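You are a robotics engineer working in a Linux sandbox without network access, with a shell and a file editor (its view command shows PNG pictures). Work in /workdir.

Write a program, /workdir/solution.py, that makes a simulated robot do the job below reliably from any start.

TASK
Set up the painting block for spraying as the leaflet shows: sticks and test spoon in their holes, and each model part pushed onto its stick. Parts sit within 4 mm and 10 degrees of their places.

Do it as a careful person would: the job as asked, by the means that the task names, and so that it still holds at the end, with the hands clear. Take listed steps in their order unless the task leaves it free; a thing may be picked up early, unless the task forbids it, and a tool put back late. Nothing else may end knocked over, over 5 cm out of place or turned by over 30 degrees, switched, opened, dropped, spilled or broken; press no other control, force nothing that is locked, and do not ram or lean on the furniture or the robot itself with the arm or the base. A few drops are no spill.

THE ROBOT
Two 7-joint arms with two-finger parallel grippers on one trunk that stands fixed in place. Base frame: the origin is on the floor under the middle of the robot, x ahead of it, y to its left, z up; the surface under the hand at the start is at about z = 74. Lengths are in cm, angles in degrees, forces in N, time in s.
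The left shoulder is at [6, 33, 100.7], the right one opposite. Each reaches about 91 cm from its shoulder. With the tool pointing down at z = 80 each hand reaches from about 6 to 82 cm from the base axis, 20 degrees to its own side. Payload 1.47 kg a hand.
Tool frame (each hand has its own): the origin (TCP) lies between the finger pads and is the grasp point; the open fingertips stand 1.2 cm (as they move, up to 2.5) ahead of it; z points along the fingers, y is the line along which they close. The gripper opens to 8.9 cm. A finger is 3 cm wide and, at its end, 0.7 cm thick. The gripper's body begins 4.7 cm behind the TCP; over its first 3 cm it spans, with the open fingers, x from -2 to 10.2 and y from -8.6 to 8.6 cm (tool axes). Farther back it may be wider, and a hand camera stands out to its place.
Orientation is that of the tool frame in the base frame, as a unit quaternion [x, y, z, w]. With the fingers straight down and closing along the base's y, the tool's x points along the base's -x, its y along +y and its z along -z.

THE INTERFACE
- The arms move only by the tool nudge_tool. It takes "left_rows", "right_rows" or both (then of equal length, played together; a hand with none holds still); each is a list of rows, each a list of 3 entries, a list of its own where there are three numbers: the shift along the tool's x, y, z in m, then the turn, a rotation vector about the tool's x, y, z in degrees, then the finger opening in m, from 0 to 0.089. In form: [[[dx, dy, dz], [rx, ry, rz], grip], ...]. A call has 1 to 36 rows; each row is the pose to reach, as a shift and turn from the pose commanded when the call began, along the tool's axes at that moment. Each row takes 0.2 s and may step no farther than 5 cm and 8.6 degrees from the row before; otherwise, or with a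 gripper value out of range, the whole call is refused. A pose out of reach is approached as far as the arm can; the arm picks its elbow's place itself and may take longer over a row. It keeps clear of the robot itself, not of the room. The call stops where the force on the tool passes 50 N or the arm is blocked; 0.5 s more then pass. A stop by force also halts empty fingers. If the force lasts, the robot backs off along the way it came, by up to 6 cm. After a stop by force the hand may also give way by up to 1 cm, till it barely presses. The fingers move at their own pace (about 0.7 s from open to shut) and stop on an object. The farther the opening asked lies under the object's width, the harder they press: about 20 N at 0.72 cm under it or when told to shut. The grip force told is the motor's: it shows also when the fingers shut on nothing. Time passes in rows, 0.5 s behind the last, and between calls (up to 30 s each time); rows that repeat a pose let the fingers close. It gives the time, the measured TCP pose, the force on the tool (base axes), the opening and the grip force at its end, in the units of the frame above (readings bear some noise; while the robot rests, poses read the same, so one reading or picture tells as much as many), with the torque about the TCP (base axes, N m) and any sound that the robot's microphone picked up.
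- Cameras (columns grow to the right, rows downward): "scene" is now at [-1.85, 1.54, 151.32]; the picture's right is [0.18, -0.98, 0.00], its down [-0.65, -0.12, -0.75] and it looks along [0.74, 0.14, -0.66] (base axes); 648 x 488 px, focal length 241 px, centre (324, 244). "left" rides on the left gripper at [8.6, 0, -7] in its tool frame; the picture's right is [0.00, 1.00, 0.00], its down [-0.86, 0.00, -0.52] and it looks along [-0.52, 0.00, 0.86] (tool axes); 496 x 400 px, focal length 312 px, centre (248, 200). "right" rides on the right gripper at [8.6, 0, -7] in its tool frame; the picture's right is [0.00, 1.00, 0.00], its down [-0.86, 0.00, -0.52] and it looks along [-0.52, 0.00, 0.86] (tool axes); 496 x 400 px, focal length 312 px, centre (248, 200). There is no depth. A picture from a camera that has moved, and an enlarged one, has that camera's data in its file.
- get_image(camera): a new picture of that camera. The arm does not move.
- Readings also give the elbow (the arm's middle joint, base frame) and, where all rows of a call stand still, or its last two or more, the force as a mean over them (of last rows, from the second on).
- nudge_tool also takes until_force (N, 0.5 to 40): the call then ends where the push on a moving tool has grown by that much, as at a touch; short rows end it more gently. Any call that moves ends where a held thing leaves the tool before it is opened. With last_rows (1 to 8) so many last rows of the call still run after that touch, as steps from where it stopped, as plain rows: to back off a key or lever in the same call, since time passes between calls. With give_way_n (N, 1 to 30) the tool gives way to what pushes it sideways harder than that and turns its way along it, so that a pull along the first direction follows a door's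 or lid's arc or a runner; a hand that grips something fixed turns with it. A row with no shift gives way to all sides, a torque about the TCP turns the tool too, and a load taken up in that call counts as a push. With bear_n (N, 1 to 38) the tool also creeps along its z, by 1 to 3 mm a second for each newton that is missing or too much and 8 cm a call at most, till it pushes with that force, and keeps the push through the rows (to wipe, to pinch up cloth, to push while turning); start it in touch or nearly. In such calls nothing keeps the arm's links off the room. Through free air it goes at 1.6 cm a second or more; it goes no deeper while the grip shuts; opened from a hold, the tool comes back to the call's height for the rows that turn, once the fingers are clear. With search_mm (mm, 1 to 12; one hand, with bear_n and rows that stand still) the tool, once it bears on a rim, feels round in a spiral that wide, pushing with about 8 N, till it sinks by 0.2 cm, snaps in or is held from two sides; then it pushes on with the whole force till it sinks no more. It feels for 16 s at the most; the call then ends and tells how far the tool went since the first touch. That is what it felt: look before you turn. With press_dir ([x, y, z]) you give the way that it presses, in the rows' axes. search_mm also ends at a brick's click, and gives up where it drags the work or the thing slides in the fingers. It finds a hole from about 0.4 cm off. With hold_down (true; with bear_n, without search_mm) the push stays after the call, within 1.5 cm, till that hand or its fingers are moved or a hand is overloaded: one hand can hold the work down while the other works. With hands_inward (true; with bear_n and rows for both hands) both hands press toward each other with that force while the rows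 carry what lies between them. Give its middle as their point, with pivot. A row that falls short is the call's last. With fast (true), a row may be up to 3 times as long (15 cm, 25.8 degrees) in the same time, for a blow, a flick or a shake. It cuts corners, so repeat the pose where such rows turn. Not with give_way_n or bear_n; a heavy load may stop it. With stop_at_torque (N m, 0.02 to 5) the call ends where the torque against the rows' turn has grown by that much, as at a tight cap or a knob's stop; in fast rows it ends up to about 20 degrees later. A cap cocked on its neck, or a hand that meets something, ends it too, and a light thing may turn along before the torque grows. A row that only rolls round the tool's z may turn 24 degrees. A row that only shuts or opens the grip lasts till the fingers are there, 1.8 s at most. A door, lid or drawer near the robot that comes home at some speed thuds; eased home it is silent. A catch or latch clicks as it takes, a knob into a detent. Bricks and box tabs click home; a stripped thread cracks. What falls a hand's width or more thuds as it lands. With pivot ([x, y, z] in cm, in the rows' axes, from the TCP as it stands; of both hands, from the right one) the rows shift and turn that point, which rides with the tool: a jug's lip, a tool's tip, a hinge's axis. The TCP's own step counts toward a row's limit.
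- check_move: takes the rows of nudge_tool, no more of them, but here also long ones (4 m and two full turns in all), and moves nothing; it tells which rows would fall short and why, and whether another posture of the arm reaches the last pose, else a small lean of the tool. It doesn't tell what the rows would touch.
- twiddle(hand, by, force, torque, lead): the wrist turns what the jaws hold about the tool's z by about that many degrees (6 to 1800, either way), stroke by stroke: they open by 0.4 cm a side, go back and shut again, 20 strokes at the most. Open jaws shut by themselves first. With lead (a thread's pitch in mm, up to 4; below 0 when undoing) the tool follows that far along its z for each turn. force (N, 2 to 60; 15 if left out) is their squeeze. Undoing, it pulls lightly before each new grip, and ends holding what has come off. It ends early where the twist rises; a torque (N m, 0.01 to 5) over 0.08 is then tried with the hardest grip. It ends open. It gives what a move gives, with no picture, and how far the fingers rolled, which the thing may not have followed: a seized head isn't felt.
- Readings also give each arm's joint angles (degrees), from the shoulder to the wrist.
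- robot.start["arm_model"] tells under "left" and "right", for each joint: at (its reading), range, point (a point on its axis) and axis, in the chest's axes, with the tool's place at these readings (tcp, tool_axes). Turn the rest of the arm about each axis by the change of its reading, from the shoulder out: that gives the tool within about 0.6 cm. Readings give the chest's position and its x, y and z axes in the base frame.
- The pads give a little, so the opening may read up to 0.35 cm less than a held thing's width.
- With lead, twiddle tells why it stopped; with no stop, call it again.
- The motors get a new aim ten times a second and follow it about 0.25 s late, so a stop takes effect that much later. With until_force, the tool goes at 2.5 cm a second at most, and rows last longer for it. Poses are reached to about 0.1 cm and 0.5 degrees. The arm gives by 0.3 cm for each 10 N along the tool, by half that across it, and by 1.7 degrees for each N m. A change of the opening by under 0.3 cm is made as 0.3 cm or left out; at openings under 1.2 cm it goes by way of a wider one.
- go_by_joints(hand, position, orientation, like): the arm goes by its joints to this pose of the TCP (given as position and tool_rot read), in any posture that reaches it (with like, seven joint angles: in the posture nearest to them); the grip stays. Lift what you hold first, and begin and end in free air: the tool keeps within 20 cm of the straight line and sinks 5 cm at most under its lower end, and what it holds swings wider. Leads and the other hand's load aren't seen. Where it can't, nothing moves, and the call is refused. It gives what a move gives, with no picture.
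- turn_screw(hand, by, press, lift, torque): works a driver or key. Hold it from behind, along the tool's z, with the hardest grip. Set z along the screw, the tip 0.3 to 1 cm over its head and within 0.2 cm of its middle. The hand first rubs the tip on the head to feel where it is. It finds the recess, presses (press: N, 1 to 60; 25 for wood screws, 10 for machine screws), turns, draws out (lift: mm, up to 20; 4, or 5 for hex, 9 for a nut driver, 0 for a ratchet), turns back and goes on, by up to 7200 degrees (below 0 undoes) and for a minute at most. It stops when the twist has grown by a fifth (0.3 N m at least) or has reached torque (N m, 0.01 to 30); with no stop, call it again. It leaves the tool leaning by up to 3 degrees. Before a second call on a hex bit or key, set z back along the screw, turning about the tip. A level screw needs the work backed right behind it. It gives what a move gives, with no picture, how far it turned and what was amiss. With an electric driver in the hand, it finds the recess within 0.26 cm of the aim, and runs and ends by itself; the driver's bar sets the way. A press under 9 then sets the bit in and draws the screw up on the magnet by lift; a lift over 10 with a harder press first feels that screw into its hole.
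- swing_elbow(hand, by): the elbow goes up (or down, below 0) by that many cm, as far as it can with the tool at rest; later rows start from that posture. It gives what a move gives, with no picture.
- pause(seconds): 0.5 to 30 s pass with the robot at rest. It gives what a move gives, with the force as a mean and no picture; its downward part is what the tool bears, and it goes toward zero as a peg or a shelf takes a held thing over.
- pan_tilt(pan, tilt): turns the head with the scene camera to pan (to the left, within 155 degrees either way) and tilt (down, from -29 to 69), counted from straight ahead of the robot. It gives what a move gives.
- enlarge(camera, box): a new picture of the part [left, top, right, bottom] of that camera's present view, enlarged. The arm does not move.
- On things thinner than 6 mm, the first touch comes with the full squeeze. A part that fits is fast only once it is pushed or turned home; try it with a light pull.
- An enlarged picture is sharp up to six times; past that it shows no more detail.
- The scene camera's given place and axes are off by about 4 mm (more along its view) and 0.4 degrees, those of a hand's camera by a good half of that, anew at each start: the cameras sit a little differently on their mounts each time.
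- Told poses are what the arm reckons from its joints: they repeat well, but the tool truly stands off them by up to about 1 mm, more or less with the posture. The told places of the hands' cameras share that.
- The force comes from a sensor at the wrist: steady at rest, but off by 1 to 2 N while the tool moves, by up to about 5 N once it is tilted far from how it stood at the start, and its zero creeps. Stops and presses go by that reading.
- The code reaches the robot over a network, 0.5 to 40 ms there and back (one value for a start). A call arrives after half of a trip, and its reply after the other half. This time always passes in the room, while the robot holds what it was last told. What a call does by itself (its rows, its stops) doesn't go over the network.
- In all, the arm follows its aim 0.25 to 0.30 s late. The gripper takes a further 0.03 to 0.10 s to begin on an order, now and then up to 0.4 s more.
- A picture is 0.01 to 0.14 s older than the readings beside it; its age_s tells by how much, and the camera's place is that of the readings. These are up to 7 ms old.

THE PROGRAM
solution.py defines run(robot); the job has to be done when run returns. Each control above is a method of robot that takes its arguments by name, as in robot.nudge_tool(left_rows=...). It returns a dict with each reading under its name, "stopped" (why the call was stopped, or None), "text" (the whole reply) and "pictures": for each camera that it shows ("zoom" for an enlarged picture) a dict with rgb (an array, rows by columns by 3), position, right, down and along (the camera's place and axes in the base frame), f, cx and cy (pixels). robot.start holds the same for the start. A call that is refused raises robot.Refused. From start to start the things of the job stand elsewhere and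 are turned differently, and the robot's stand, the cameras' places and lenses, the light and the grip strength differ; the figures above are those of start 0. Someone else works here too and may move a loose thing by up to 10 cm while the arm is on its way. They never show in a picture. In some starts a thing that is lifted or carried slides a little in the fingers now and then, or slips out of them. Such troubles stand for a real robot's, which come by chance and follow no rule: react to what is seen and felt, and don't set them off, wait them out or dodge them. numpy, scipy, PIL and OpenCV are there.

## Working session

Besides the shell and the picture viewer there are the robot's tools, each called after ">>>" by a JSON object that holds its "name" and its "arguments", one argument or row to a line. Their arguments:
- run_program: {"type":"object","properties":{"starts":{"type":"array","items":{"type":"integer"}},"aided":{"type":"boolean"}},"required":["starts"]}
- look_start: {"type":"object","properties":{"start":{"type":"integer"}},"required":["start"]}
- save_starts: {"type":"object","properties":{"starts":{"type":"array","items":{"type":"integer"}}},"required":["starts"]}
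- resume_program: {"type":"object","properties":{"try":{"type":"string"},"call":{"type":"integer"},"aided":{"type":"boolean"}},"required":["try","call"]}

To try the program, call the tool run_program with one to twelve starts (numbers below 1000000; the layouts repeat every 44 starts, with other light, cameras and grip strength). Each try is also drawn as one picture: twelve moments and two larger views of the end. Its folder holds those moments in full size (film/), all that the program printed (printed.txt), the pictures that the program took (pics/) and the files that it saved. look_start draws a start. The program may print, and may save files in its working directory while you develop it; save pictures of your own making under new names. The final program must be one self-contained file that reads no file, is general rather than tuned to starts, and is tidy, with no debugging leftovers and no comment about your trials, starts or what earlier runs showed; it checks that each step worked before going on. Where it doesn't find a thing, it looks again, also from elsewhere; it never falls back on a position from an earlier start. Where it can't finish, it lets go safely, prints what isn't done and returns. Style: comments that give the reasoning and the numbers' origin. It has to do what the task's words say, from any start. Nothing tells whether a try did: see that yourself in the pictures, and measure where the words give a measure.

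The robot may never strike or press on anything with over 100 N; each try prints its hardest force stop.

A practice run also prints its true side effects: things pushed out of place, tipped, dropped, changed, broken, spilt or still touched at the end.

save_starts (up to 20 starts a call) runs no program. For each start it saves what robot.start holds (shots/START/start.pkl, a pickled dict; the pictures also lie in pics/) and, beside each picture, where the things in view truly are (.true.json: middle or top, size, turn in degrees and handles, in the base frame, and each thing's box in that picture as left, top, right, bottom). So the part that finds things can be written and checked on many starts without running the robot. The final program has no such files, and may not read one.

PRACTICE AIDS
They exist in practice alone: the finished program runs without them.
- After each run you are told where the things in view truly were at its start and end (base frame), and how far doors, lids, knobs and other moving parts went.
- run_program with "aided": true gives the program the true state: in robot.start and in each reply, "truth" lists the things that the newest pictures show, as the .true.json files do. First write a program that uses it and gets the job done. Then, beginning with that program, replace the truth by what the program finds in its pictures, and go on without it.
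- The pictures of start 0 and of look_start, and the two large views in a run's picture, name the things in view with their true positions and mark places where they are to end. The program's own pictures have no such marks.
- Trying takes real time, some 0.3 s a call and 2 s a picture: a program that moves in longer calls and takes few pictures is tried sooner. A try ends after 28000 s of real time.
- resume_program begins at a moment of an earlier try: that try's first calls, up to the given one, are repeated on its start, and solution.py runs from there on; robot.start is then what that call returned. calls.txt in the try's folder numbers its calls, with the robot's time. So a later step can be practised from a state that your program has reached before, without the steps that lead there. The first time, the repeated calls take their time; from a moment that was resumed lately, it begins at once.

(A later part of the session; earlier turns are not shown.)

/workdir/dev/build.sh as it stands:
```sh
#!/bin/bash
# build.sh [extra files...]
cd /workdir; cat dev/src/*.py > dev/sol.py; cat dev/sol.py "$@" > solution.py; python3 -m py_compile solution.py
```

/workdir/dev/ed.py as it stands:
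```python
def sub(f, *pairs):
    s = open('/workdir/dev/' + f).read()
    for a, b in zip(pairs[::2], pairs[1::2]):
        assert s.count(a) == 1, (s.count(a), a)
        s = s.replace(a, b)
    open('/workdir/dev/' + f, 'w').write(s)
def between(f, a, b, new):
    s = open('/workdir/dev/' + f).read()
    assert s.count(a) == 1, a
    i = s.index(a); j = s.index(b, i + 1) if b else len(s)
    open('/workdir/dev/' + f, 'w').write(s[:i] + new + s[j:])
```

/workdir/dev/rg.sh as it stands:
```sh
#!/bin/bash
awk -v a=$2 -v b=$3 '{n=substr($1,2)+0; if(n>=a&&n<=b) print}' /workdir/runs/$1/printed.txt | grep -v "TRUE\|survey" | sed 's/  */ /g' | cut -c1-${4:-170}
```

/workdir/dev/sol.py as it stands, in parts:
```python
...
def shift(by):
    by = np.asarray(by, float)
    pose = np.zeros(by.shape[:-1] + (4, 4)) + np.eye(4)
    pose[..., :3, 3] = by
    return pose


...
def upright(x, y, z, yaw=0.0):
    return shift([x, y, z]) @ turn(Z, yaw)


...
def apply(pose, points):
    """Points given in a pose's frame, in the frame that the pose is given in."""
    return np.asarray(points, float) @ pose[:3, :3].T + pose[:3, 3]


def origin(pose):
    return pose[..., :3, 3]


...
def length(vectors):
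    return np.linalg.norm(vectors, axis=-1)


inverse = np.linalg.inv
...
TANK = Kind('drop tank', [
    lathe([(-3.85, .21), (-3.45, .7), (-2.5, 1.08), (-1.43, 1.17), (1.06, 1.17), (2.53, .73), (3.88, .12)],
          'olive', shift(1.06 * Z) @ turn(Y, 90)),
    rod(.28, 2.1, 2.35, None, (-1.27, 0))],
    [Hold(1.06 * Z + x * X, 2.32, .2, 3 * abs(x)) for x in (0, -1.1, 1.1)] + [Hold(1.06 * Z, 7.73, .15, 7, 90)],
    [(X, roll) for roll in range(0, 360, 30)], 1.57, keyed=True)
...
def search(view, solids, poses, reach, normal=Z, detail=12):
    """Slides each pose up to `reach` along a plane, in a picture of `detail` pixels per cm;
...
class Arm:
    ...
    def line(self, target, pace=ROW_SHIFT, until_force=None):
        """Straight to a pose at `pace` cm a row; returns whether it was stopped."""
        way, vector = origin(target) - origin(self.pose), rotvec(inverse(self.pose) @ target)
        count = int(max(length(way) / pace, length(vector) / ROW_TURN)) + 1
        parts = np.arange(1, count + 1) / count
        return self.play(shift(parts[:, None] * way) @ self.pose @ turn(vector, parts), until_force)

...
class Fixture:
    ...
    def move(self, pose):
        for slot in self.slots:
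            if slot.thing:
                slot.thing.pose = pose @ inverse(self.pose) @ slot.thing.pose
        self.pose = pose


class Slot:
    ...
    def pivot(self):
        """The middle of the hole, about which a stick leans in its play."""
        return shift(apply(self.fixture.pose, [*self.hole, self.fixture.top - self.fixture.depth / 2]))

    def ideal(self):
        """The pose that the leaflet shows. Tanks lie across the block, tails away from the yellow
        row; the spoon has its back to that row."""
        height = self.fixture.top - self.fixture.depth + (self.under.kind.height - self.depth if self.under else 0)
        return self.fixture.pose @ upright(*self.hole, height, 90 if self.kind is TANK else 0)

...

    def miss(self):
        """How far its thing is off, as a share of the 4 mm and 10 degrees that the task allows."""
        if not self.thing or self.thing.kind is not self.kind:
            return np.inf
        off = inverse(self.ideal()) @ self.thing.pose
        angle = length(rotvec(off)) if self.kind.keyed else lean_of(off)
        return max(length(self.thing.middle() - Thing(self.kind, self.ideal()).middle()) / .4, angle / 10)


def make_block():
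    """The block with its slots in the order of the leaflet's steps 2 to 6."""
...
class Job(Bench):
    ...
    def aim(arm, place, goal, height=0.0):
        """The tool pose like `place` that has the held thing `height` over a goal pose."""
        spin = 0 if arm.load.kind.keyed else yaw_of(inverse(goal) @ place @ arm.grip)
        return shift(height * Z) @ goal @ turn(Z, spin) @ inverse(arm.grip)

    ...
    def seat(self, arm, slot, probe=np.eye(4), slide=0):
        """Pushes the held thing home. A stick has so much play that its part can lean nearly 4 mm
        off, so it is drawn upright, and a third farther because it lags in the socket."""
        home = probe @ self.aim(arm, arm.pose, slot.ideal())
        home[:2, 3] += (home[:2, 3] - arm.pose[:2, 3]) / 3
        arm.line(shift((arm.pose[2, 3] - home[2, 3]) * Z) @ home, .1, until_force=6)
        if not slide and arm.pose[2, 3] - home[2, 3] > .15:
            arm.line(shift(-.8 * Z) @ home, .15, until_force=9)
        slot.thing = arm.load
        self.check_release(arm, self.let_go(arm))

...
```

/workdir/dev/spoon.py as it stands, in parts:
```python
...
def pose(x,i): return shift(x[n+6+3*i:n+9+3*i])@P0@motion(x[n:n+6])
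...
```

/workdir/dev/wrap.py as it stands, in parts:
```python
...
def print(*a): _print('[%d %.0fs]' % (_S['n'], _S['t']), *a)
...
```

```bash
cd /workdir/dev; ./rg.sh 029_start18 505 580 150 | grep -v "fixture\|inspect \(wheel\|spinner\|test\|drop\)"; grep -n "PICK cowling" ../runs/029_start18/printed.txt | head -2 | cut -c1-170
```

```text
[506 908s] locate spinner True 0.82 err [0.07 0.01 0.03] tilt 2.7/2 off [-0.16 -0.15 0.02] miss 0.55
[516 934s] inspect cowling True 0.79 err [ 0.08 -0.01 0.09] tilt 1.7/2 off [-0.13 0.28 0.04] miss 0.77
[516 934s] inspect cowling True 0.80 err [11.71 0.93 0.15] tilt 0.6/2 off [-0.05 0.14 0.09] miss 0.44
[516 934s] PICK cowling [56.79 14.95 85.84] lean 2 left cost 0.1 tilt -1 w 3.8 -> ('TABLE', array([56.79, 14.95, 85.84]), 2) cpu 281
[519 952s] locate cowling True 0.76 err [0. 0.06 0.1 ] tilt 1.9/2 off [-0.11 0.29 0.06] miss 0.79
[522 955s] locate cowling True 0.78 err [0.02 0.04 0.07] tilt 1.8/2 off [-0.09 0.27 0.02] miss 0.71
[525 960s] touch False left [0.01 0.03 0.01] load z 85.83
[529 964s] locate cowling True 0.79 err [0.03 0.1 0.08] tilt 1.7/2 off [0.22 0.33 0.04] miss 0.98
[529 964s] PICK cowling [57.02 15.06 85.83] lean 2 left cost 0.1 tilt 1 w 3.8 -> ('TABLE', array([57.02, 15.06, 85.83]), 2) cpu 285
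[532 968s] locate cowling True 0.81 err [-0.02 0.08 0.07] tilt 1.5/2 off [0.21 0.32 0.03] miss 0.96
[535 970s] locate cowling True 0.80 err [0. 0.09 0.07] tilt 1.6/2 off [0.23 0.33 0.03] miss 1.02
[538 976s] touch False left [ 0.08 -0.02 0.02] load z 85.84
[542 980s] locate cowling True 0.80 err [0.02 0.06 0.09] tilt 1.8/2 off [-0.06 0.3 0.05] miss 0.77
[552 1004s] inspect cowling True 0.79 err [0.15 0.01 0.09] tilt 1.5/2 off [-0.1 0.29 0.04] miss 0.78
[552 1004s] inspect cowling True 0.80 err [11.76 0.95 0.15] tilt 0.5/2 off [-0.05 0.15 0.1 ] miss 0.47
[552 1004s] PICK cowling [56.86 14.98 85.84] lean 1 left cost 0.1 tilt -1 w 3.8 -> ('TABLE', array([56.86, 14.98, 85.84]), 1) cpu 303
[555 1022s] locate cowling True 0.77 err [0.03 0.06 0.1 ] tilt 1.8/2 off [-0.09 0.31 0.05] miss 0.81
[558 1025s] locate cowling True 0.76 err [0.04 0.05 0.09] tilt 1.8/2 off [-0.08 0.3 0.05] miss 0.79
[561 1031s] touch False left [ 0.06 -0.03 0.07] load z 85.91
[565 1035s] locate cowling True 0.78 err [0.09 0.09 0.09] tilt 1.9/2 off [0.27 0.34 0.05] miss 1.09
[565 1035s] PICK cowling [57.08 15.05 85.84] lean 2 left cost 0.1 tilt 1 w 3.8 -> ('TABLE', array([57.08, 15.05, 85.84]), 2) cpu 308
[568 1039s] locate cowling True 0.81 err [0.06 0.08 0.07] tilt 1.6/2 off [0.25 0.32 0.03] miss 1.02
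[571 1041s] locate cowling True 0.80 err [0.07 0.09 0.05] tilt 1.5/2 off [0.26 0.33 0.02] miss 1.05
[574 1048s] touch False left [-0.04 -0.03 0.03] load z 85.83
[578 1051s] locate cowling True 0.82 err [0.05 0.05 0.07] tilt 1.5/2 off [0.25 0.29 0.03] miss 0.95
74:[181 380s] PICK cowling [43.32 11.14 74.  ] lean 0 left cost 0.4 tilt 5 w 3.8 -> ('block', 'cowling 1') cpu 138
106:[243 471s] PICK cowling [ 65.  -15.7  74. ] lean 0 left cost 0.8 tilt -20 w 3.8 -> ('block', 'cowling 2') cpu 164
```

```bash
cd /workdir/dev; grep -h "inspect" ../runs/02[2-59]_*/printed.txt | grep miss | awk '{k=$4; m=$NF; n[k]++; if(m>0.75)a[k]++; if(m>0.9)b[k]++; if(m>1.0)c[k]++; if(m>mx[k])mx[k]=m} END{for(k in n) print k,n[k],a[k]+0,b[k]+0,c[k]+0,mx[k]}'; grep -H "inspect" ../runs/02[2-59]_*/printed.txt | grep miss | awk '$NF>0.8' | sed 's/  */ /g; s/..\/runs\///; s/.printed.txt//' | cut -c1-170
```

```text
cowling 93 25 2 0 0.96
tall 3 0 0 0 0.49
wheel 94 0 0 0 0.66
spinner 94 0 0 0 0.64
test 40 3 3 3 1.62
drop 92 17 3 2 1.14
022_start14:[466 805s] inspect cowling True 0.80 err [-0.09 0.03 0. ] tilt 2.0/2 off [ 0.16 -0.29 -0.01] miss 0.82
022_start15:[662 1209s] inspect cowling True 0.80 err [-0.05 0.03 0.05] tilt 1.6/2 off [-0.19 0.29 0.03] miss 0.87
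022_start15:[662 1209s] inspect cowling True 0.83 err [ -0.01 -12.16 0.05] tilt 1.9/2 off [-0.17 -0.31 0.02] miss 0.88
022_start18:[615 1195s] inspect drop tank True 0.73 err [0.13 0. 0.03] tilt 4.5/4 yaw 0.6 off [-0.19 -0.26 0.07] 0.3 miss 0.82
022_start4:[485 830s] inspect cowling True 0.80 err [12.01 -0.8 0.06] tilt 2.5/1 off [ 0.26 -0.28 0.02] miss 0.96
023_start11:[499 881s] inspect drop tank True 0.79 err [-0.06 -0.12 -0.09] tilt 4.5/5 yaw -0.3 off [-0.33 -0.13 -0.02] -0.3 miss 0.88
023_start11:[499 881s] inspect cowling True 0.78 err [-0.11 -0.06 0.05] tilt 1.4/2 off [-0.33 -0.08 0.02] miss 0.86
023_start11:[499 881s] inspect test spoon True 0.71 off [0.08 0.08 0.1 ] 16.2 miss 1.62
023_start11:[546 958s] inspect test spoon True 0.68 off [ 0.11 0.07 -0.04] 15.2 miss 1.53
023_start11:[553 990s] inspect test spoon True 0.64 off [ 0.11 0.07 -0.02] 14.9 miss 1.50
023_start15:[473 824s] inspect drop tank True 0.81 err [ 0.02 -0. -0.03] tilt 4.1/4 yaw -0.3 off [-0.23 0.25 0.04] -0.5 miss 0.86
023_start3:[508 824s] inspect cowling True 0.81 err [0.06 0.01 0.05] tilt 1.9/2 off [0.34 0.03 0.03] miss 0.87
024_start1:[653 1308s] inspect drop tank True 0.73 err [-0.1 0.15 -0.06] tilt 3.6/4 yaw 0.9 off [-0.23 0.24 0.01] 0.9 miss 0.82
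024_start11:[595 1081s] inspect cowling True 0.83 err [-11.15 5.04 0.04] tilt 2.0/2 off [-0.34 -0.03 0.01] miss 0.85
024_start11:[595 1081s] inspect cowling True 0.79 err [-0.11 -0.1 0.05] tilt 1.9/2 off [ 0.2 -0.25 0.02] miss 0.81
024_start7:[609 1048s] inspect cowling True 0.80 err [ -0.22 -11.69 0.02] tilt 2.4/1 off [-0.14 -0.3 -0. ] miss 0.82
025_start1:[539 887s] inspect drop tank True 0.71 err [-0.13 0.04 -0.08] tilt 4.6/5 yaw -0.4 off [ 0.29 0.35 -0. ] -0.3 miss 1.14
025_start11:[552 970s] inspect cowling True 0.82 err [-10.74 5.51 0.02] tilt 1.1/2 off [-0.01 0.35 0. ] miss 0.87
025_start11:[552 970s] inspect cowling True 0.78 err [-0.09 -0.07 0.03] tilt 2.1/2 off [ 0.13 -0.33 0.01] miss 0.88
025_start12:[559 986s] inspect cowling True 0.84 err [0.16 0.13 0.02] tilt 1.0/2 off [-0.03 0.36 0.01] miss 0.90
025_start17:[534 915s] inspect cowling True 0.79 err [10.88 4. -0.06] tilt 1.2/1 off [-0.34 0.09 -0.05] miss 0.90
029_start1:[521 869s] inspect drop tank True 0.72 err [-0.16 0.13 -0.07] tilt 3.8/4 yaw 0.7 off [-0.39 0.21 0.01] -0.2 miss 1.11
029_start1:[521 869s] inspect drop tank True 0.69 err [-0.07 0.12 -0.05] tilt 1.4/1 yaw 0.1 off [ 0.22 -0.32 0.03] -0.7 miss 0.97
029_start18:[588 1076s] inspect cowling True 0.79 err [0.14 0.04 0.09] tilt 2.0/2 off [0.23 0.3 0.03] miss 0.94
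029_start29:[506 899s] inspect cowling True 0.80 err [-0.09 0.04 0.04] tilt 1.8/2 off [-0.05 -0.33 0.02] miss 0.83
```

```bash
cd /workdir/dev; export OMP_NUM_THREADS=1; cat > t41.py <<'E'
import re,glob,numpy as np,pickle
from PIL import Image, ImageDraw
im=Image.new('RGB',(1500,750),'white'); dr=ImageDraw.Draw(im)
for k in range(2):
    for r in (.1,.2,.3,.4): dr.ellipse([375+750*k-r*700,375-r*700,375+750*k+r*700,375+r*700],outline='black' if r==.4 else 'lightgrey')
dr.text((5,5),'cowling (u right, v up); red=inspect, blue=locate',fill='black'); dr.text((755,5),'tank',fill='black')
num=lambda s: np.array([float(x) for x in s.replace(',',' ').split()])
for f in sorted(glob.glob('../runs/0[12]*/printed.txt')):
    if int(f.split('/')[2][:3])<17: continue
    yaw=None; L=open(f).read().split('\n'); reseat=None
    for l in L:
        m=re.search(r'fixture [\d.]+ block \[.*?\] (-?[\d.]+)',l)
        if m: yaw=np.radians(float(m[1]))
        if 'PICK' in l:
            if reseat: print(f.split('/')[2],*reseat)
            reseat=[l.split()[3]] if re.search(r'PICK (cowling|drop tank) \[.* 85\.',l) else None
        m=re.search(r'(\d+)s\]\s+(inspect|locate) (cowling|drop tank) True.*off \[(.*?)\]',l)
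        if m and yaw is not None:
            o=num(m[4]); u=o[0]*np.cos(yaw)+o[1]*np.sin(yaw); v=-o[0]*np.sin(yaw)+o[1]*np.cos(yaw)
            k=m[3]!='cowling'; x,y=375+750*k+u*700,375-v*700
            dr.ellipse([x-3,y-3,x+3,y+3],fill='red' if m[2]=='inspect' else 'blue')
            if reseat and m[2]=='locate': reseat.append('%ss(%.2f %.2f)'%(m[1],u,v))
    if reseat: print(f.split('/')[2],*reseat)
im.save('m.png')
E
python3 t41.py
```

```text
018_start1 cowling 980s(-0.21 -0.25) 983s(-0.19 -0.26) 992s(-0.21 -0.26)
018_start1 cowling 996s(-0.19 -0.26) 998s(-0.21 -0.28) 1007s(0.02 -0.29)
018_start1 cowling 1011s(0.23 -0.26) 1013s(0.20 -0.26) 1022s(0.23 -0.25)
018_start1 cowling 1026s(0.23 -0.25) 1028s(0.21 -0.23) 1037s(0.21 -0.23)
018_start1 cowling 1099s(0.03 -0.29) 1101s(-0.00 -0.29) 1110s(-0.18 -0.24)
018_start1 cowling 1114s(0.23 -0.24) 1116s(0.23 -0.22) 1125s(-0.06 -0.23)
018_start10 cowling 1175s(-0.16 0.28) 1177s(-0.19 0.30) 1187s(0.17 0.28)
018_start10 cowling 1189s(0.19 0.27) 1191s(0.18 0.24) 1201s(0.02 -0.13)
018_start10 drop 1215s(-0.24 -0.19) 1217s(-0.23 -0.19) 1227s(0.01 -0.26)
018_start19 cowling 934s(0.08 -0.33) 936s(0.08 -0.33) 945s(0.12 0.07)
018_start8 cowling 475s(-0.25 0.22) 478s(-0.22 0.25) 488s(-0.24 0.11)
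018_start8 drop 1015s(-0.32 -0.27) 1017s(-0.30 -0.26) 1027s(-0.00 -0.26)
018_start8 cowling 1034s(-0.29 0.24) 1036s(-0.25 0.23) 1046s(-0.08 0.25)
018_start8 cowling 1049s(-0.30 0.25) 1051s(-0.28 0.24) 1062s(0.02 0.25)
019_start0 drop 3837s(-0.26 -0.25) 3839s(-0.28 -0.25) 3848s(0.23 -0.20)
019_start0 cowling 3855s(0.36 0.33) 3857s(0.34 0.33) 3867s(-0.15 -0.16)
022_start15 cowling 1226s(-0.29 -0.23) 1228s(-0.28 -0.24) 1238s(0.06 0.09)
022_start15 cowling 1241s(0.34 -0.19) 1243s(0.33 -0.20) 1253s(-0.09 0.00)
022_start4 cowling 847s(0.26 -0.28) 849s(0.25 -0.27) 859s(-0.06 0.05)
023_start11 drop 894s(-0.23 -0.25) 897s(-0.23 -0.25) 907s(0.17 -0.08)
023_start11 cowling 911s(-0.11 0.29) 913s(-0.11 0.29) 922s(0.19 -0.08)
023_start11 cowling 925s(-0.22 -0.24) 927s(-0.23 -0.22) 937s(0.09 -0.23)
023_start15 drop 836s(-0.29 -0.22) 839s(-0.27 -0.20) 848s(0.10 -0.21)
023_start15 drop 851s(0.17 -0.27) 853s(0.16 -0.30) 863s(-0.11 -0.17)
023_start3 cowling 836s(-0.03 0.34) 838s(-0.00 0.34) 848s(0.23 -0.15)
023_start8 cowling 416s(0.02 0.23) 418s(0.02 0.25)
023_start8 drop 505s(-0.22 -0.21) 508s(-0.23 -0.21)
024_start1 drop 1323s(0.11 -0.25) 1325s(0.11 -0.24) 1335s(0.03 -0.18)
024_start1 cowling 1339s(0.04 -0.29) 1341s(0.05 -0.27) 1350s(0.03 -0.22)
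024_start11 drop 429s(-0.21 -0.19) 431s(-0.20 -0.18) 440s(-0.09 -0.19)
024_start11 drop 1090s(0.31 -0.08) 1092s(0.33 -0.10) 1102s(-0.10 -0.20)
024_start11 cowling 1104s(-0.29 -0.18) 1106s(-0.28 -0.15) 1116s(-0.27 -0.01)
024_start11 drop 1123s(-0.25 -0.16) 1125s(-0.24 -0.10) 1135s(0.17 -0.10)
024_start11 cowling 1139s(0.29 -0.14) 1141s(0.27 -0.14) 1152s(-0.11 -0.25)
024_start6 drop 929s(-0.16 -0.27) 931s(-0.14 -0.29) 941s(0.15 -0.18)
024_start7 cowling 358s(-0.24 -0.20) 360s(-0.25 -0.19) 369s(0.11 0.11)
024_start7 drop 1062s(-0.17 -0.26) 1064s(-0.17 -0.24) 1074s(-0.03 -0.21)
024_start7 cowling 1078s(0.29 -0.18) 1080s(0.30 -0.17) 1090s(-0.20 0.16)
025_start1 drop 902s(-0.36 -0.23) 904s(-0.38 -0.25) 913s(0.12 -0.25)
025_start1 drop 948s(0.11 -0.28) 951s(0.14 -0.29) 960s(0.07 -0.27)
025_start11 cowling 981s(-0.14 0.31) 984s(-0.17 0.33) 993s(0.17 -0.11)
025_start11 cowling 996s(0.28 -0.24) 998s(0.31 -0.25) 1008s(-0.11 0.02)
025_start12 cowling 1004s(0.29 0.18) 1006s(0.27 0.20) 1016s(-0.10 -0.13)
025_start17 cowling 928s(-0.29 0.17) 930s(-0.31 0.19) 940s(0.10 -0.13)
029_start1 drop 411s(0.01 -0.30) 414s(0.00 -0.30) 424s(0.28 -0.13)
029_start1 drop 426s(0.27 -0.16) 428s(0.24 -0.15) 438s(-0.13 -0.24)
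029_start1 drop 888s(0.32 -0.28) 890s(0.30 -0.26) 900s(-0.12 -0.23)
029_start1 cowling 902s(0.02 -0.30) 905s(-0.01 -0.32) 915s(-0.18 0.08)
029_start1 drop 919s(-0.18 0.35) 922s(-0.17 0.36) 931s(0.17 -0.06)
029_start1 cowling 935s(-0.07 -0.31) 938s(-0.08 -0.32) 947s(0.15 0.13)
029_start18 cowling 952s(-0.08 0.30) 955s(-0.06 0.28) 964s(0.25 0.31)
029_start18 cowling 968s(0.24 0.30) 970s(0.26 0.31) 980s(-0.03 0.30)
029_start18 cowling 1022s(-0.06 0.32) 1025s(-0.05 0.31) 1035s(0.30 0.31)
029_start18 cowling 1039s(0.28 0.30) 1041s(0.29 0.30) 1051s(0.28 0.27)
029_start29 cowling 917s(-0.27 0.14) 919s(-0.26 0.13) 929s(0.03 -0.01)
029_start29 cowling 932s(-0.29 0.01) 934s(-0.28 0.00) 944s(0.09 0.14)
```

View /workdir/dev/m.png

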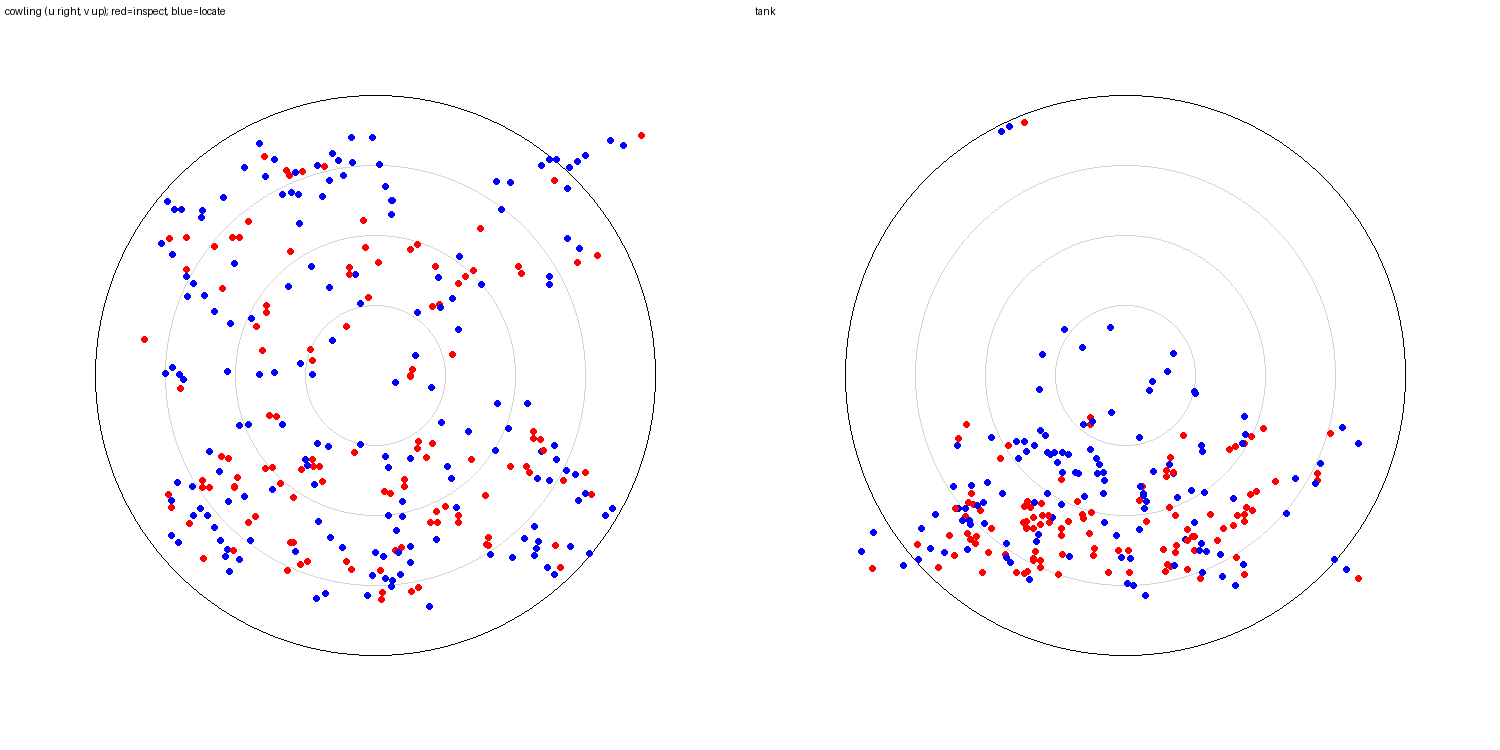

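```bash
cd /workdir/dev; python3 - <<'E'
from ed import *
sub('src/70_bench.py', '''    def miss(self):
''', '''    def rocking(self, pose):
        """The level shifts from the ideal pose through which a thing, now at `pose`, is led before it is let go.

        A stick always falls against the rim of its hole. With its tip at the opposite wall it leans 1.6
        degrees along each of the block's axes, which can put a part just over 4 mm off. So it is first
        leaned one way, which levers the tip to the other wall, and then left just past upright on that
        side. A tank is left toward its nose, to which it tips anyway."""
        if not self.under:
            return np.zeros((1, 3))
        along, across = apply(inverse(self.fixture.pose), origin(pose))[:2] > self.hole
        side = self.fixture.pose[:3, :2] @ np.where([along, across or self.kind is TANK], 1, -1)
        lever = length(origin(self.ideal()) - origin(self.pivot())) + self.depth / 2
        return np.outer(lever * np.radians([1.2, -.75]), side)

    def miss(self):
''')
between('src/80_job.py', '''        """Pushes the held thing home. A stick''', '''        slot.thing = arm.load
''', '''        """Sets the held thing upright, pushes it home and lets it go."""
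        home = probe @ self.aim(arm, arm.pose, slot.ideal())
        short = arm.pose[2, 3] - home[2, 3]
        ways = slot.rocking(arm.pose @ arm.grip)
        for way in ways:
            arm.line(shift(way + short * Z) @ home, .1, until_force=6)
        if not slide and arm.pose[2, 3] - home[2, 3] > .15:
            arm.line(shift(ways[-1] - .8 * Z) @ home, .15, until_force=9)
''')
E
grep -n "def seat" -A14 src/80_job.py; export OMP_NUM_THREADS=1; ./build.sh; python3 - <<'E'
from sol import *
b=make_block(); b.move(upright(60,10,74,30))
for s in b.slots[3:6]+b.slots[-1:]: print(s, s.rocking(shift([.1,-.2,0])@s.ideal()).round(3).tolist())
E
python3 lint.py; ./build.sh dev/wrap.py
```

```text
134:    def seat(self, arm, slot, probe=np.eye(4), slide=0):
135-        """Sets the held thing upright, pushes it home and lets it go."""
136-        home = probe @ self.aim(arm, arm.pose, slot.ideal())
137-        short = arm.pose[2, 3] - home[2, 3]
138-        ways = slot.rocking(arm.pose @ arm.grip)
139-        for way in ways:
140-            arm.line(shift(way + short * Z) @ home, .1, until_force=6)
141-        if not slide and arm.pose[2, 3] - home[2, 3] > .15:
142-            arm.line(shift(ways[-1] - .8 * Z) @ home, .15, until_force=9)
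143-        slot.thing = arm.load
144-        self.check_release(arm, self.let_go(arm))
145-
146-    def set_down(self, arm, place):
147-        """Lowers the held thing until it touches the table."""
148-        kind, goal = arm.load.kind, place @ arm.grip
tall stick 4 [[0.0, 0.0, 0.0]]
drop tank 1 [[-0.295, 0.079, 0.0], [0.184, -0.049, -0.0]]
cowling 1 [[-0.079, -0.296, 0.0], [0.05, 0.185, -0.0]]
spinner 2 [[-0.049, -0.181, 0.0], [0.03, 0.113, -0.0]]
lines 2093 long []
undefined set()
[]
```

>>> {"name": "run_program", "arguments": {
  "starts": [18,1,11,24],
  "aided": true
}}

```text
start 18: the program ran to its end; ended at 905 s after 496 calls; force stops 0; side effects: none; picture: runs/030_start18/film.png
truly, at the start (base frame, cm): painting block middle [61.2, 12.1, 75.8], turned 5.0 degrees; short painting stick middle [59.6, 31.1, 78.8], turned -83.0 degrees; model wheel middle [72.5, -17.5, 74.7], turned 137.0 degrees; short painting stick middle [60.1, 26.9, 78.9], turned -83.0 degrees; model spinner middle [52.9, -17.3, 75.4], turned 115.0 degrees; short painting stick middle [60.6, 22.6, 78.9], turned -83.0 degrees; model wheel middle [65.8, -9.3, 74.7], turned 177.0 degrees; short painting stick middle [63.9, 31.6, 78.9], turned -83.0 degrees; model spinner middle [70.9, -5.0, 75.4], turned -83.0 degrees; tall painting stick middle [64.9, 23.0, 80.8], turned -83.0 degrees; primed drop tank middle [51.5, -1.4, 75.1], turned -133.0 degrees; tall painting stick middle [68.1, 32.0, 80.8], turned -83.0 degrees; round cowling middle [43.2, 11.1, 75.1], turned 83.0 degrees; tall painting stick middle [68.6, 27.8, 80.8], turned -83.0 degrees; primed drop tank middle [63.9, -0.8, 75.1], turned 112.0 degrees; tall painting stick middle [69.1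, 23.5, 80.8], turned -83.0 degrees
truly, at the end (base frame, cm): painting block middle [61.2, 12.1, 75.8], turned 5.0 degrees; short painting stick middle [57.2, 8.7, 79.0], turned -63.0 degrees; model wheel middle [63.2, 9.2, 82.8], turned -69.0 degrees; short painting stick middle [63.1, 9.2, 79.0], turned 97.0 degrees; model spinner middle [57.2, 8.6, 83.2], turned -66.0 degrees; short painting stick middle [68.9, 9.7, 79.0], turned 125.0 degrees; model wheel middle [51.3, 8.1, 82.8], turned -76.0 degrees; short painting stick middle [51.4, 8.1, 79.0], turned -133.0 degrees; model spinner middle [69.0, 9.7, 83.2], turned 40.0 degrees; tall painting stick middle [62.5, 15.1, 81.0], turned 57.0 degrees; primed drop tank middle [50.9, 14.0, 86.9], turned 95.0 degrees; tall painting stick middle [68.4, 15.8, 81.0], turned 164.0 degrees; round cowling middle [56.9, 14.5, 86.9], turned -142.0 degrees; tall painting stick middle [50.9, 14.0, 81.0], turned 30.0 degrees; primed drop tank middle [62.4, 15.0, 86.9], turned 96.0 degrees; tall painting stick middle [56.8, 14.6, 81.0], turned 165.0 degrees
                                                                                                                                                                                                                                                                                                                                                                                                                                                                                                                                                                                                                                                                                                                                                                                                                                                                                                                                                                                                                                                                                                                                                                                                                                                                                                                                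                                                                                                                                                                                                                                                                                                                                                                                                                                                                                                                                                                                                                                                                                                                                                                                                                                                                                                                                                                                                                                                                                                                                                                                                                              
real 1571 cpu 265 calls 496 pics 149

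start 1: the program ran to its end; ended at 1108 s after 594 calls; force stops 0; side effects: none; picture: runs/030_start1/film.png
truly, at the start (base frame, cm): painting block middle [63.6, 11.0, 75.8], turned -167.0 degrees; short painting stick middle [44.8, 40.6, 78.8], turned -81.0 degrees; model wheel middle [51.0, 24.2, 74.7], turned 49.0 degrees; short painting stick middle [45.4, 36.4, 78.9], turned -81.0 degrees; model spinner middle [45.6, 6.0, 75.4], turned -84.0 degrees; short painting stick middle [46.1, 32.2, 78.9], turned -81.0 degrees; model wheel middle [45.4, -12.4, 74.7], turned -25.0 degrees; short painting stick middle [49.0, 41.3, 78.9], turned -81.0 degrees; model spinner middle [51.7, -1.4, 75.4], turned 141.0 degrees; tall painting stick middle [50.3, 32.7, 80.8], turned -81.0 degrees; primed drop tank middle [81.0, -13.1, 75.1], turned -95.0 degrees; tall painting stick middle [53.3, 41.8, 80.8], turned -81.0 degrees; round cowling middle [70.6, -4.2, 75.1], turned 52.0 degrees; tall painting stick middle [53.9, 37.6, 80.8], turned -81.0 degrees; primed drop tank middle [71.8, -12.3, 75.1], turned -41.0 degrees; tall painting stick middle [54.5, 33.3, 80.8], turned -81.0 degrees
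truly, at the end (base frame, cm): painting block middle [63.6, 11.0, 75.8], turned -167.0 degrees; short painting stick middle [55.7, 12.4, 79.0], turned 116.0 degrees; model wheel middle [61.3, 13.6, 82.8], turned -102.0 degrees; short painting stick middle [67.0, 14.8, 79.0], turned -77.0 degrees; model spinner middle [55.8, 12.4, 83.2], turned 149.0 degrees; short painting stick middle [72.6, 16.1, 79.0], turned 135.0 degrees; model wheel middle [72.6, 16.0, 82.8], turned 39.0 degrees; short painting stick middle [61.3, 13.6, 79.0], turned 49.0 degrees; model spinner middle [66.9, 14.7, 83.2], turned 150.0 degrees; tall painting stick middle [57.0, 6.5, 81.0], turned -167.0 degrees; primed drop tank middle [62.8, 7.9, 86.9], turned -77.0 degrees; tall painting stick middle [73.9, 10.4, 81.0], turned 120.0 degrees; round cowling middle [57.0, 6.6, 86.9], turned 63.0 degrees; tall painting stick middle [68.3, 8.9, 81.0], turned -136.0 degrees; primed drop tank middle [73.9, 10.5, 86.9], turned -77.0 degrees; tall painting stick middle [62.7, 7.9, 81.0], turned -61.0 degrees
                                                                                                                                                                                                                                                                                                                                                                                                                                                                                                                                                                                                                                                                                                                                                                                                                                                                                                                                                                                                                                                                                                                                                                                                                                                                                                                                                          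                                                                                                                                                                                                                                                                                                                                                                                                                                                                                                                                                                                                                                                                                                                                                                                                                                                                                                                                                                                                                                                                                                                                                                                                    
real 1895 cpu 357 calls 594 pics 189

start 11: the program ran to its end; ended at 1072 s after 584 calls; force stops 0; side effects: none; picture: runs/030_start11/film.png
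truly, at the start (base frame, cm): painting block middle [73.2, 17.8, 75.8], turned -25.0 degrees; short painting stick middle [68.1, 42.1, 78.8], turned -100.0 degrees; model wheel middle [54.9, 24.1, 74.7], turned 110.0 degrees; short painting stick middle [67.4, 37.9, 78.9], turned -100.0 degrees; model spinner middle [84.9, -7.4, 75.4], turned -83.0 degrees; short painting stick middle [66.6, 33.7, 78.9], turned -100.0 degrees; model wheel middle [73.0, -4.0, 74.7], turned -127.0 degrees; short painting stick middle [72.4, 41.4, 78.9], turned -100.0 degrees; model spinner middle [73.7, -10.3, 75.4], turned -173.0 degrees; tall painting stick middle [70.8, 32.9, 80.8], turned -100.0 degrees; primed drop tank middle [83.2, 0.1, 75.1], turned -136.0 degrees; tall painting stick middle [76.6, 40.6, 80.8], turned -100.0 degrees; round cowling middle [61.8, -15.7, 75.1], turned -54.0 degrees; tall painting stick middle [75.8, 36.3, 80.8], turned -100.0 degrees; primed drop tank middle [56.5, -7.0, 75.1], turned -60.0 degrees; tall painting stick middle [75.0, 32.1, 80.8], turned -100.0 degrees
truly, at the end (base frame, cm): painting block middle [73.2, 17.8, 75.8], turned -25.0 degrees; short painting stick middle [62.8, 19.4, 79.0], turned 24.0 degrees; model wheel middle [62.7, 19.4, 82.8], turned 57.0 degrees; short painting stick middle [73.3, 14.4, 79.0], turned 54.0 degrees; model spinner middle [78.6, 12.0, 83.2], turned -20.0 degrees; model wheel middle [73.3, 14.3, 82.8], turned -32.0 degrees; short painting stick middle [78.6, 12.0, 79.0], turned -40.0 degrees; model spinner middle [68.1, 17.1, 83.2], turned -59.0 degrees; tall painting stick middle [81.2, 17.5, 81.0], turned -14.0 degrees; primed drop tank middle [75.7, 19.8, 86.9], turned 65.0 degrees;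 tall painting stick middle [65.3, 24.7, 81.0], turned 108.0 degrees; round cowling middle [81.2, 17.6, 86.9], turned 8.0 degrees; tall painting stick middle [70.6, 22.3, 81.0], turned -126.0 degrees; primed drop tank middle [65.3, 24.7, 86.9], turned 65.0 degrees; tall painting stick middle [75.8, 19.8, 81.0], turned -114.0 degrees; round cowling middle [70.5, 22.2, 86.9], turned 170.0 degrees
                                                                                                                                                                                                                                                                                                                                                                                                                                                                                                                                                                                                                                                                                                                                                                                                                                                                                                                                                                                                                                                                                                                                                                                                                                                                                                                                                                                                                                                                                                                                                                                                                                                                                                                                                                                                                                                                                                                                                                                                                                                                                  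                                                                                                                                                                                                                                                                                                                                                                                                                                                                            
real 1843 cpu 322 calls 584 pics 177

start 24: the program ran to its end; ended at 885 s after 502 calls; force stops 0; side effects: none; picture: runs/030_start24/film.png
truly, at the start (base frame, cm): painting block middle [56.3, 19.7, 75.8], turned -167.0 degrees; short painting stick middle [54.9, 42.3, 78.8], turned -95.0 degrees; model wheel middle [62.3, -7.1, 74.7], turned -152.0 degrees; short painting stick middle [54.5, 38.1, 78.9], turned -95.0 degrees; model spinner middle [50.6, -17.1, 75.4], turned -7.0 degrees; short painting stick middle [54.1, 33.8, 78.9], turned -95.0 degrees; model wheel middle [46.9, 5.6, 74.7], turned -50.0 degrees; short painting stick middle [59.1, 42.0, 78.9], turned -95.0 degrees; model spinner middle [76.9, -11.5, 75.4], turned 83.0 degrees; tall painting stick middle [58.4, 33.4, 80.8], turned -95.0 degrees; primed drop tank middle [60.2, 3.3, 75.1], turned 18.0 degrees; tall painting stick middle [63.4, 41.6, 80.8], turned -95.0 degrees; round cowling middle [84.1, -9.9, 75.1], turned -119.0 degrees; tall painting stick middle [63.0, 37.3, 80.8], turned -95.0 degrees; primed drop tank middle [70.1, 2.7, 75.1], turned 31.0 degrees; tall painting stick middle [62.6, 33.0, 80.8], turned -95.0 degrees
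truly, at the end (base frame, cm): painting block middle [56.3, 19.7, 75.8], turned -167.0 degrees; short painting stick middle [48.4, 20.8, 79.0], turned 115.0 degrees; model wheel middle [54.3, 22.1, 82.8], turned -120.0 degrees; short painting stick middle [59.7, 23.6, 79.0], turned -76.0 degrees; model spinner middle [59.7, 23.6, 83.2], turned 8.0 degrees; short painting stick middle [65.4, 25.0, 79.0], turned 122.0 degrees; model wheel middle [65.4, 25.1, 82.8], turned -176.0 degrees; short painting stick middle [54.2, 22.2, 79.0], turned 54.0 degrees; model spinner middle [48.3, 20.8, 83.2], turned 164.0 degrees; tall painting stick middle [55.4, 16.5, 81.0], turned -166.0 degrees; primed drop tank middle [66.6, 19.2, 86.9], turned -77.0 degrees; tall painting stick middle [49.8, 15.0, 81.0], turned -58.0 degrees; round cowling middle [49.7, 15.0, 86.9], turned -137.0 degrees; tall painting stick middle [66.7, 19.2, 81.0], turned -168.0 degrees; primed drop tank middle [55.3, 16.6, 86.9], turned -77.0 degrees; tall painting stick middle [61.1, 17.6, 81.0], turned -59.0 degrees
                                                                                                                                                                                                                                                                                                                                                                                                                                                                                                                                                                                                                                                                                                                                                                                                                                                                                                                                                                                                                                                                                                                                                                                                                                                                                                                                                   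                                                                                                                                                                                                                                                                                                                                                                                                                                                                                                                                                                                                                                                                                                                                                                                                                                                                                                                                                                                                                                                                                                                                                                                                           
real 1531 cpu 259 calls 502 pics 156
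```

```bash
cd /workdir/dev; ./build.sh; cat > t42.py <<'E'
import re,glob,sys,numpy as np
num=lambda s: np.array([float(x) for x in s.replace(',',' ').split()])
for f in sorted(glob.glob(f'../runs/{sys.argv[1]}*/printed.txt')):
    print('==',f.split('/')[2]); yaw=None; cur=None
    for l in open(f).read().split('\n'):
        m=re.search(r'fixture [\d.]+ block \[.*?\] (-?[\d.]+)',l)
        if m: yaw=np.radians(float(m[1]))
        if 'Trouble' in l or 'REFUSED' in l: print('   ',l[:150])
        if 'PICK' in l or ('inspect' in l and (not cur or cur[0]!='INSPECT')):
            if cur: print(*cur)
            cur=None
            if re.search(r'PICK (cowling|drop tank)',l): cur=[l.split()[0],('RE-' if re.search(r'PICK [a-z ]+\[[^\]]* 85\.',l) else '')+l.split()[3],re.search(r'(left|right) cost \S+ tilt \S+',l)[0].replace(' cost','').replace(' tilt','')]
            if 'inspect' in l: cur=['INSPECT']
        m=re.search(r'(\d+)s\]\s+(inspect|locate) (.*?) True.*off \[(.*?)\].*miss (\S+)',l)
        if m and cur:
            o=num(m[4]); u=o[0]*np.cos(yaw)+o[1]*np.sin(yaw); v=-o[0]*np.sin(yaw)+o[1]*np.cos(yaw)
            cur.append('%s(%.2f %.2f)%s'%(m[3][:2],u,v,m[5]) if m[3][:2] in('co','dr','ta') else m[5])
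    if cur: print(*cur)
E
python3 t42.py 030
```

```text
== 030_start1
[130 drop left 2.2 -26 ta(0.10 -0.14)0.43 ta(0.10 -0.14)0.43 dr(-0.17 -0.20)0.66
[156 cowling left 0.0 -0 ta(-0.01 -0.04)0.09 ta(-0.05 -0.08)0.24 co(0.21 0.20)0.72
    [193 360s] Trouble: the drop tank has left the fingers.
[182 drop right 18.5 -15
[208 drop right 8.6 -20 ta(0.01 0.03)0.07 ta(-0.01 0.04)0.11 dr(0.17 -0.13)0.52
[233 cowling right 0.0 -5 ta(0.07 -0.02)0.18 ta(0.08 -0.01)0.20 co(-0.02 -0.12)0.30
    [392 741s] Trouble: the wheel is not where it should be.
INSPECT dr(-0.16 -0.28)0.81 co(0.23 0.21)0.80 dr(0.19 -0.27)0.85 co(-0.04 -0.19)0.49 0.38 0.55 0.55 0.21 0.53
[522 RE-drop left 2.4 20 dr(-0.20 -0.24)0.77 dr(-0.15 -0.26)0.76 dr(0.07 -0.14)0.38
[536 RE-cowling left 0.1 -6 co(0.27 0.23)0.87 co(0.29 0.25)0.97 co(-0.16 -0.23)0.69
[550 RE-drop left 6.0 -14 dr(0.18 -0.27)0.81 dr(0.17 -0.28)0.82 dr(-0.13 -0.13)0.47
INSPECT dr(0.08 -0.20)0.53 co(-0.20 -0.25)0.82 dr(-0.12 -0.17)0.52 co(-0.04 -0.19)0.51 0.40 0.55 0.53 0.20 0.52
[571 RE-cowling left 0.1 -3 co(-0.20 -0.24)0.78 co(-0.21 -0.25)0.81 co(0.13 0.15)0.49
INSPECT dr(0.06 -0.22)0.57 co(0.15 0.14)0.52 dr(-0.12 -0.18)0.55 co(-0.04 -0.19)0.51 0.38 0.54 0.54 0.20 0.50
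== 030_start11
[132 drop left 0.3 0 ta(0.04 0.02)0.10 ta(0.02 -0.02)0.09 dr(-0.15 -0.15)0.53
[158 cowling left 0.2 -10 ta(-0.13 0.13)0.45 ta(-0.09 0.15)0.46 ta(-0.12 0.12)0.41 ta(-0.13 0.13)0.45 co(0.14 0.10)0.43
[196 drop right 15.6 -40
[215 drop left 4.5 10 ta(-0.06 -0.03)0.17 ta(-0.07 -0.06)0.24 dr(-0.11 -0.14)0.45
[243 cowling left 1.2 -26 ta(0.11 -0.00)0.27 ta(0.11 -0.00)0.27 co(-0.09 0.15)0.42
INSPECT dr(-0.17 -0.25)0.76 co(0.20 0.20)0.72 dr(-0.14 -0.20)0.60 co(-0.12 0.17)0.54 0.34 0.33 0.50 0.35 0.31
[522 RE-drop left 1.0 -1 dr(-0.19 -0.25)0.78 dr(-0.22 -0.24)0.81 dr(0.11 -0.28)0.76
[536 RE-drop left 2.2 5 dr(0.11 -0.26)0.69 dr(0.11 -0.26)0.71 dr(-0.10 -0.17)0.49
INSPECT dr(-0.09 -0.17)0.49 co(0.21 0.22)0.75 dr(-0.14 -0.20)0.60 co(-0.14 0.18)0.56 0.36 0.34 0.50 0.36 0.30
[560 RE-cowling left 0.0 1 co(0.18 0.22)0.72 co(0.17 0.22)0.71 co(-0.15 -0.15)0.52
INSPECT dr(-0.09 -0.19)0.51 co(-0.12 -0.14)0.48 dr(-0.14 -0.20)0.60 co(-0.13 0.17)0.54 0.34 0.32 0.51 0.36 0.29
== 030_start18
[136 drop left 0.3 0 ta(0.03 0.09)0.23 ta(0.01 0.07)0.17 dr(-0.10 -0.17)0.50
[162 cowling left 0.5 5 ta(0.01 0.12)0.29 ta(-0.05 0.13)0.36 co(0.11 -0.13)0.43
[187 drop left 0.7 0 ta(-0.02 -0.03)0.08 ta(-0.05 -0.07)0.19 dr(-0.17 -0.13)0.54
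[212 cowling left 0.8 -20 ta(0.02 -0.09)0.24 ta(-0.04 -0.10)0.26 co(0.11 0.15)0.48
INSPECT dr(-0.13 -0.21)0.60 co(0.09 -0.15)0.44 dr(-0.12 -0.23)0.67 co(0.15 0.18)0.64 0.30 0.64 0.38 0.26 0.34
== 030_start24
[129 drop left 0.4 0 ta(0.05 -0.02)0.12 ta(0.03 0.01)0.08 dr(0.12 -0.19)0.56
[154 cowling left 0.0 -0 ta(0.01 0.02)0.06 ta(0.01 0.01)0.04 co(-0.20 -0.20)0.69
[182 drop left 0.6 -10 ta(0.02 0.01)0.06 ta(0.02 0.01)0.06 dr(0.08 -0.16)0.46
[207 cowling right 6.7 -32 ta(-0.12 -0.11)0.40 ta(-0.12 -0.11)0.40 co(0.06 0.04)0.17
INSPECT dr(0.15 -0.23)0.70 co(-0.26 -0.25)0.91 dr(0.07 -0.21)0.56 co(0.08 0.06)0.26 0.44 0.55 0.24 0.57 0.27
[479 RE-cowling left 0.0 2 co(-0.27 -0.21)0.86 co(-0.27 -0.22)0.89 co(0.02 0.23)0.57
INSPECT dr(0.15 -0.22)0.68 co(0.01 0.20)0.51 dr(0.07 -0.21)0.56 co(0.08 0.07)0.28 0.43 0.55 0.23 0.57 0.27
```

```bash
cd /workdir/dev; ./rg.sh 030_start1 182 210 170; ls scen*; cat scen3.py; cat scen.py | head -60
```

```text
[182 330s] locate cowling True 0.78 err [-2.49 13.01 11.81] tilt 2.2/0 off [-0.16 -0.24 -0.01] miss 0.72
[182 330s] PICK drop tank [ 80.73 -13.03 74. ] lean 0 right cost 18.5 tilt -15 w 2.3 -> ('block', 'drop tank 2') cpu 117
[186 350s] locate drop tank True 0.79 err [ 0.02 0.02 -0. ] tilt 0.0/0 yaw 0.0
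[189 353s] locate drop tank True 0.77 err [-0.02 0.08 -0.03] tilt 0.0/0 yaw 0.1
[193 358s] >> nudge_tool stopped in row 6 (right hand): the held thing left the tool; the commanded pose is now the measured one F [0.2, 0.0, -0.7] w 0.0
[193 360s] Trouble: the drop tank has left the fingers.
[197 365s] locate wheel True 0.84 err [-0.08 0.03 0.05] tilt 0.0/0
[197 365s] locate wheel True 0.84 err [-0.06 0.06 0.05] tilt 0.0/0
[197 365s] locate cowling True 0.73 err [-0.19 0.01 0.05] tilt 0.0/0
[197 365s] locate spinner True 0.70 err [-0.1 0.02 -0. ] tilt 0.0/0
[197 365s] locate spinner True 0.72 err [-0.1 0.08 -0. ] tilt 0.0/0
[197 365s] SEEK drop tank
[208 396s] EXAMINE drop tank [ 79.8 -12.3 75.06] -> [ 80.02 -12.43 74.96] up [ 0. -0. 1.] ['0.75', '0.77', '0.70'] err [-0.09 -0.01 -0.1 ] tilt 0.0/0 yaw -0.4
[208 396s] PICK drop tank [ 80.01 -12.41 74. ] lean 0 right cost 8.6 tilt -20 w 7.7 -> ('block', 'drop tank 2') cpu 153
[210 422s] locate drop tank True 0.77 err [-0.03 -0.01 -0. ] tilt 0.0/0 yaw -0.5
scen.py
scen2.py
scen3.py


# forced rim touches
_mount = Job.mount; _seen = Counter()
def _m(self, arm, place, slot):
    global PROBES
    k = arm.load.kind; _seen[k] += 1; old = PROBES
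    if _seen[k] == 1 and k in (SPOON, TALL, SHORT, COWLING):
        PROBES = ((.5, 0) if k is not SHORT else (-.4, .3),) + old[1:]; print('FORCED RIM', k.name)
    try: return _mount(self, arm, place, slot)
    finally: PROBES = old
Job.mount = _m

# ======================= development: drag and shaft scenarios
def _lay(j, kind, i=1, spots=None):
    things = j.unplaced(kind)
    for a in (90, 70, 50, 35):
        st = turn(Y if kind is not SPOON else X if i == 1 else -X, a); st = kind.settled(shift(-Thing(kind, st).middle()) @ st, .3)
        goals = all_alike(j.stopovers(things[0], st)) if spots is None else spots @ st
        p = j.cheapest(things, goals); print('LAY', a, p.cost)
        if p.arm: j.carry(p); break
    j.seek()
    return next((t for t in j.loose() if t.kind is kind), None)
def _dr(j, t, ways):
    p = plan_drags(j.arms, t, np.array(ways), np.zeros(len(ways)), j.obstacles(t))
    if p.arm: j.drag(p)
    j.seek()
    return min([u for u in j.loose() if u.kind is t.kind], key=lambda u: length(u.bulk() - t.bulk()))
def _free(j, t, ways):
    return sorted(ways, key=lambda w: -surroundings(apply(t.pose, t.kind.points) + w, j.obstacles(t), TABLE)[0].min() + 50 * (t.bulk()[0] + w[0] < j.mat[0] - 14))[:1]
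def _side(t, d): a = np.cross(t.pose[:3, 2] if t.kind is not TANK else t.pose[:3, 0], Z); return [d * a, -d * a]
def _work(j):
    j.persist(lambda: None); m = j.mat
    def A(k):
        t = max(j.unplaced(k), key=lambda t: surroundings(t.bulk(), j.obstacles(t), TABLE)[0])
        _dr(j, t, _free(j, t, _side(t, 3) if k is TANK else [3 * X, -3 * X, 3 * Y, -3 * Y])); j.tidy()
    def B(i):
        t = _lay(j, SPOON, i); _dr(j, t, _free(j, t, _side(t, 3))); j.tidy()
    def C():
        spots = np.array([j.block.pose @ upright(u, s * 9.6, 0, a) for u in (-6, 0, 6) for s in (1, -1) for a in (0, 180)])
        t = _lay(j, TALL, 1, spots)
        for _ in range(2):
            v = apply(inverse(j.block.pose), t.bulk())[1]
            if abs(v) > 6.8: t = _dr(j, t, [-np.sign(v) * (abs(v) - 6.6) * j.block.pose[:3, 1]])
        j.tidy()
    def D():
        spots = np.array([j.stand.pose @ turn(Z, q) @ upright(0, 9.5, 0, a) for q in (0, 90, 180, 270) for a in (0, 180)])
        t = _lay(j, SHORT, 1, spots)
        for _ in range(2):
            v = apply(inverse(j.stand.pose), t.bulk())[:2]; i = np.abs(v).argmax()
            if abs(v[i]) > 7.1: t = _dr(j, t, [-np.sign(v[i]) * (abs(v[i]) - 6.9) * j.stand.pose[:3, i]])
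        j.tidy()
    if m[1] > 19 and m[0] < 65: j.persist(B, 2)
    elif m[1] > 19: j.persist(C)
    elif m[1] > 14: j.persist(B, 1)
    else: j.persist(D)
Job.work = _work
_CAP = 1700
```

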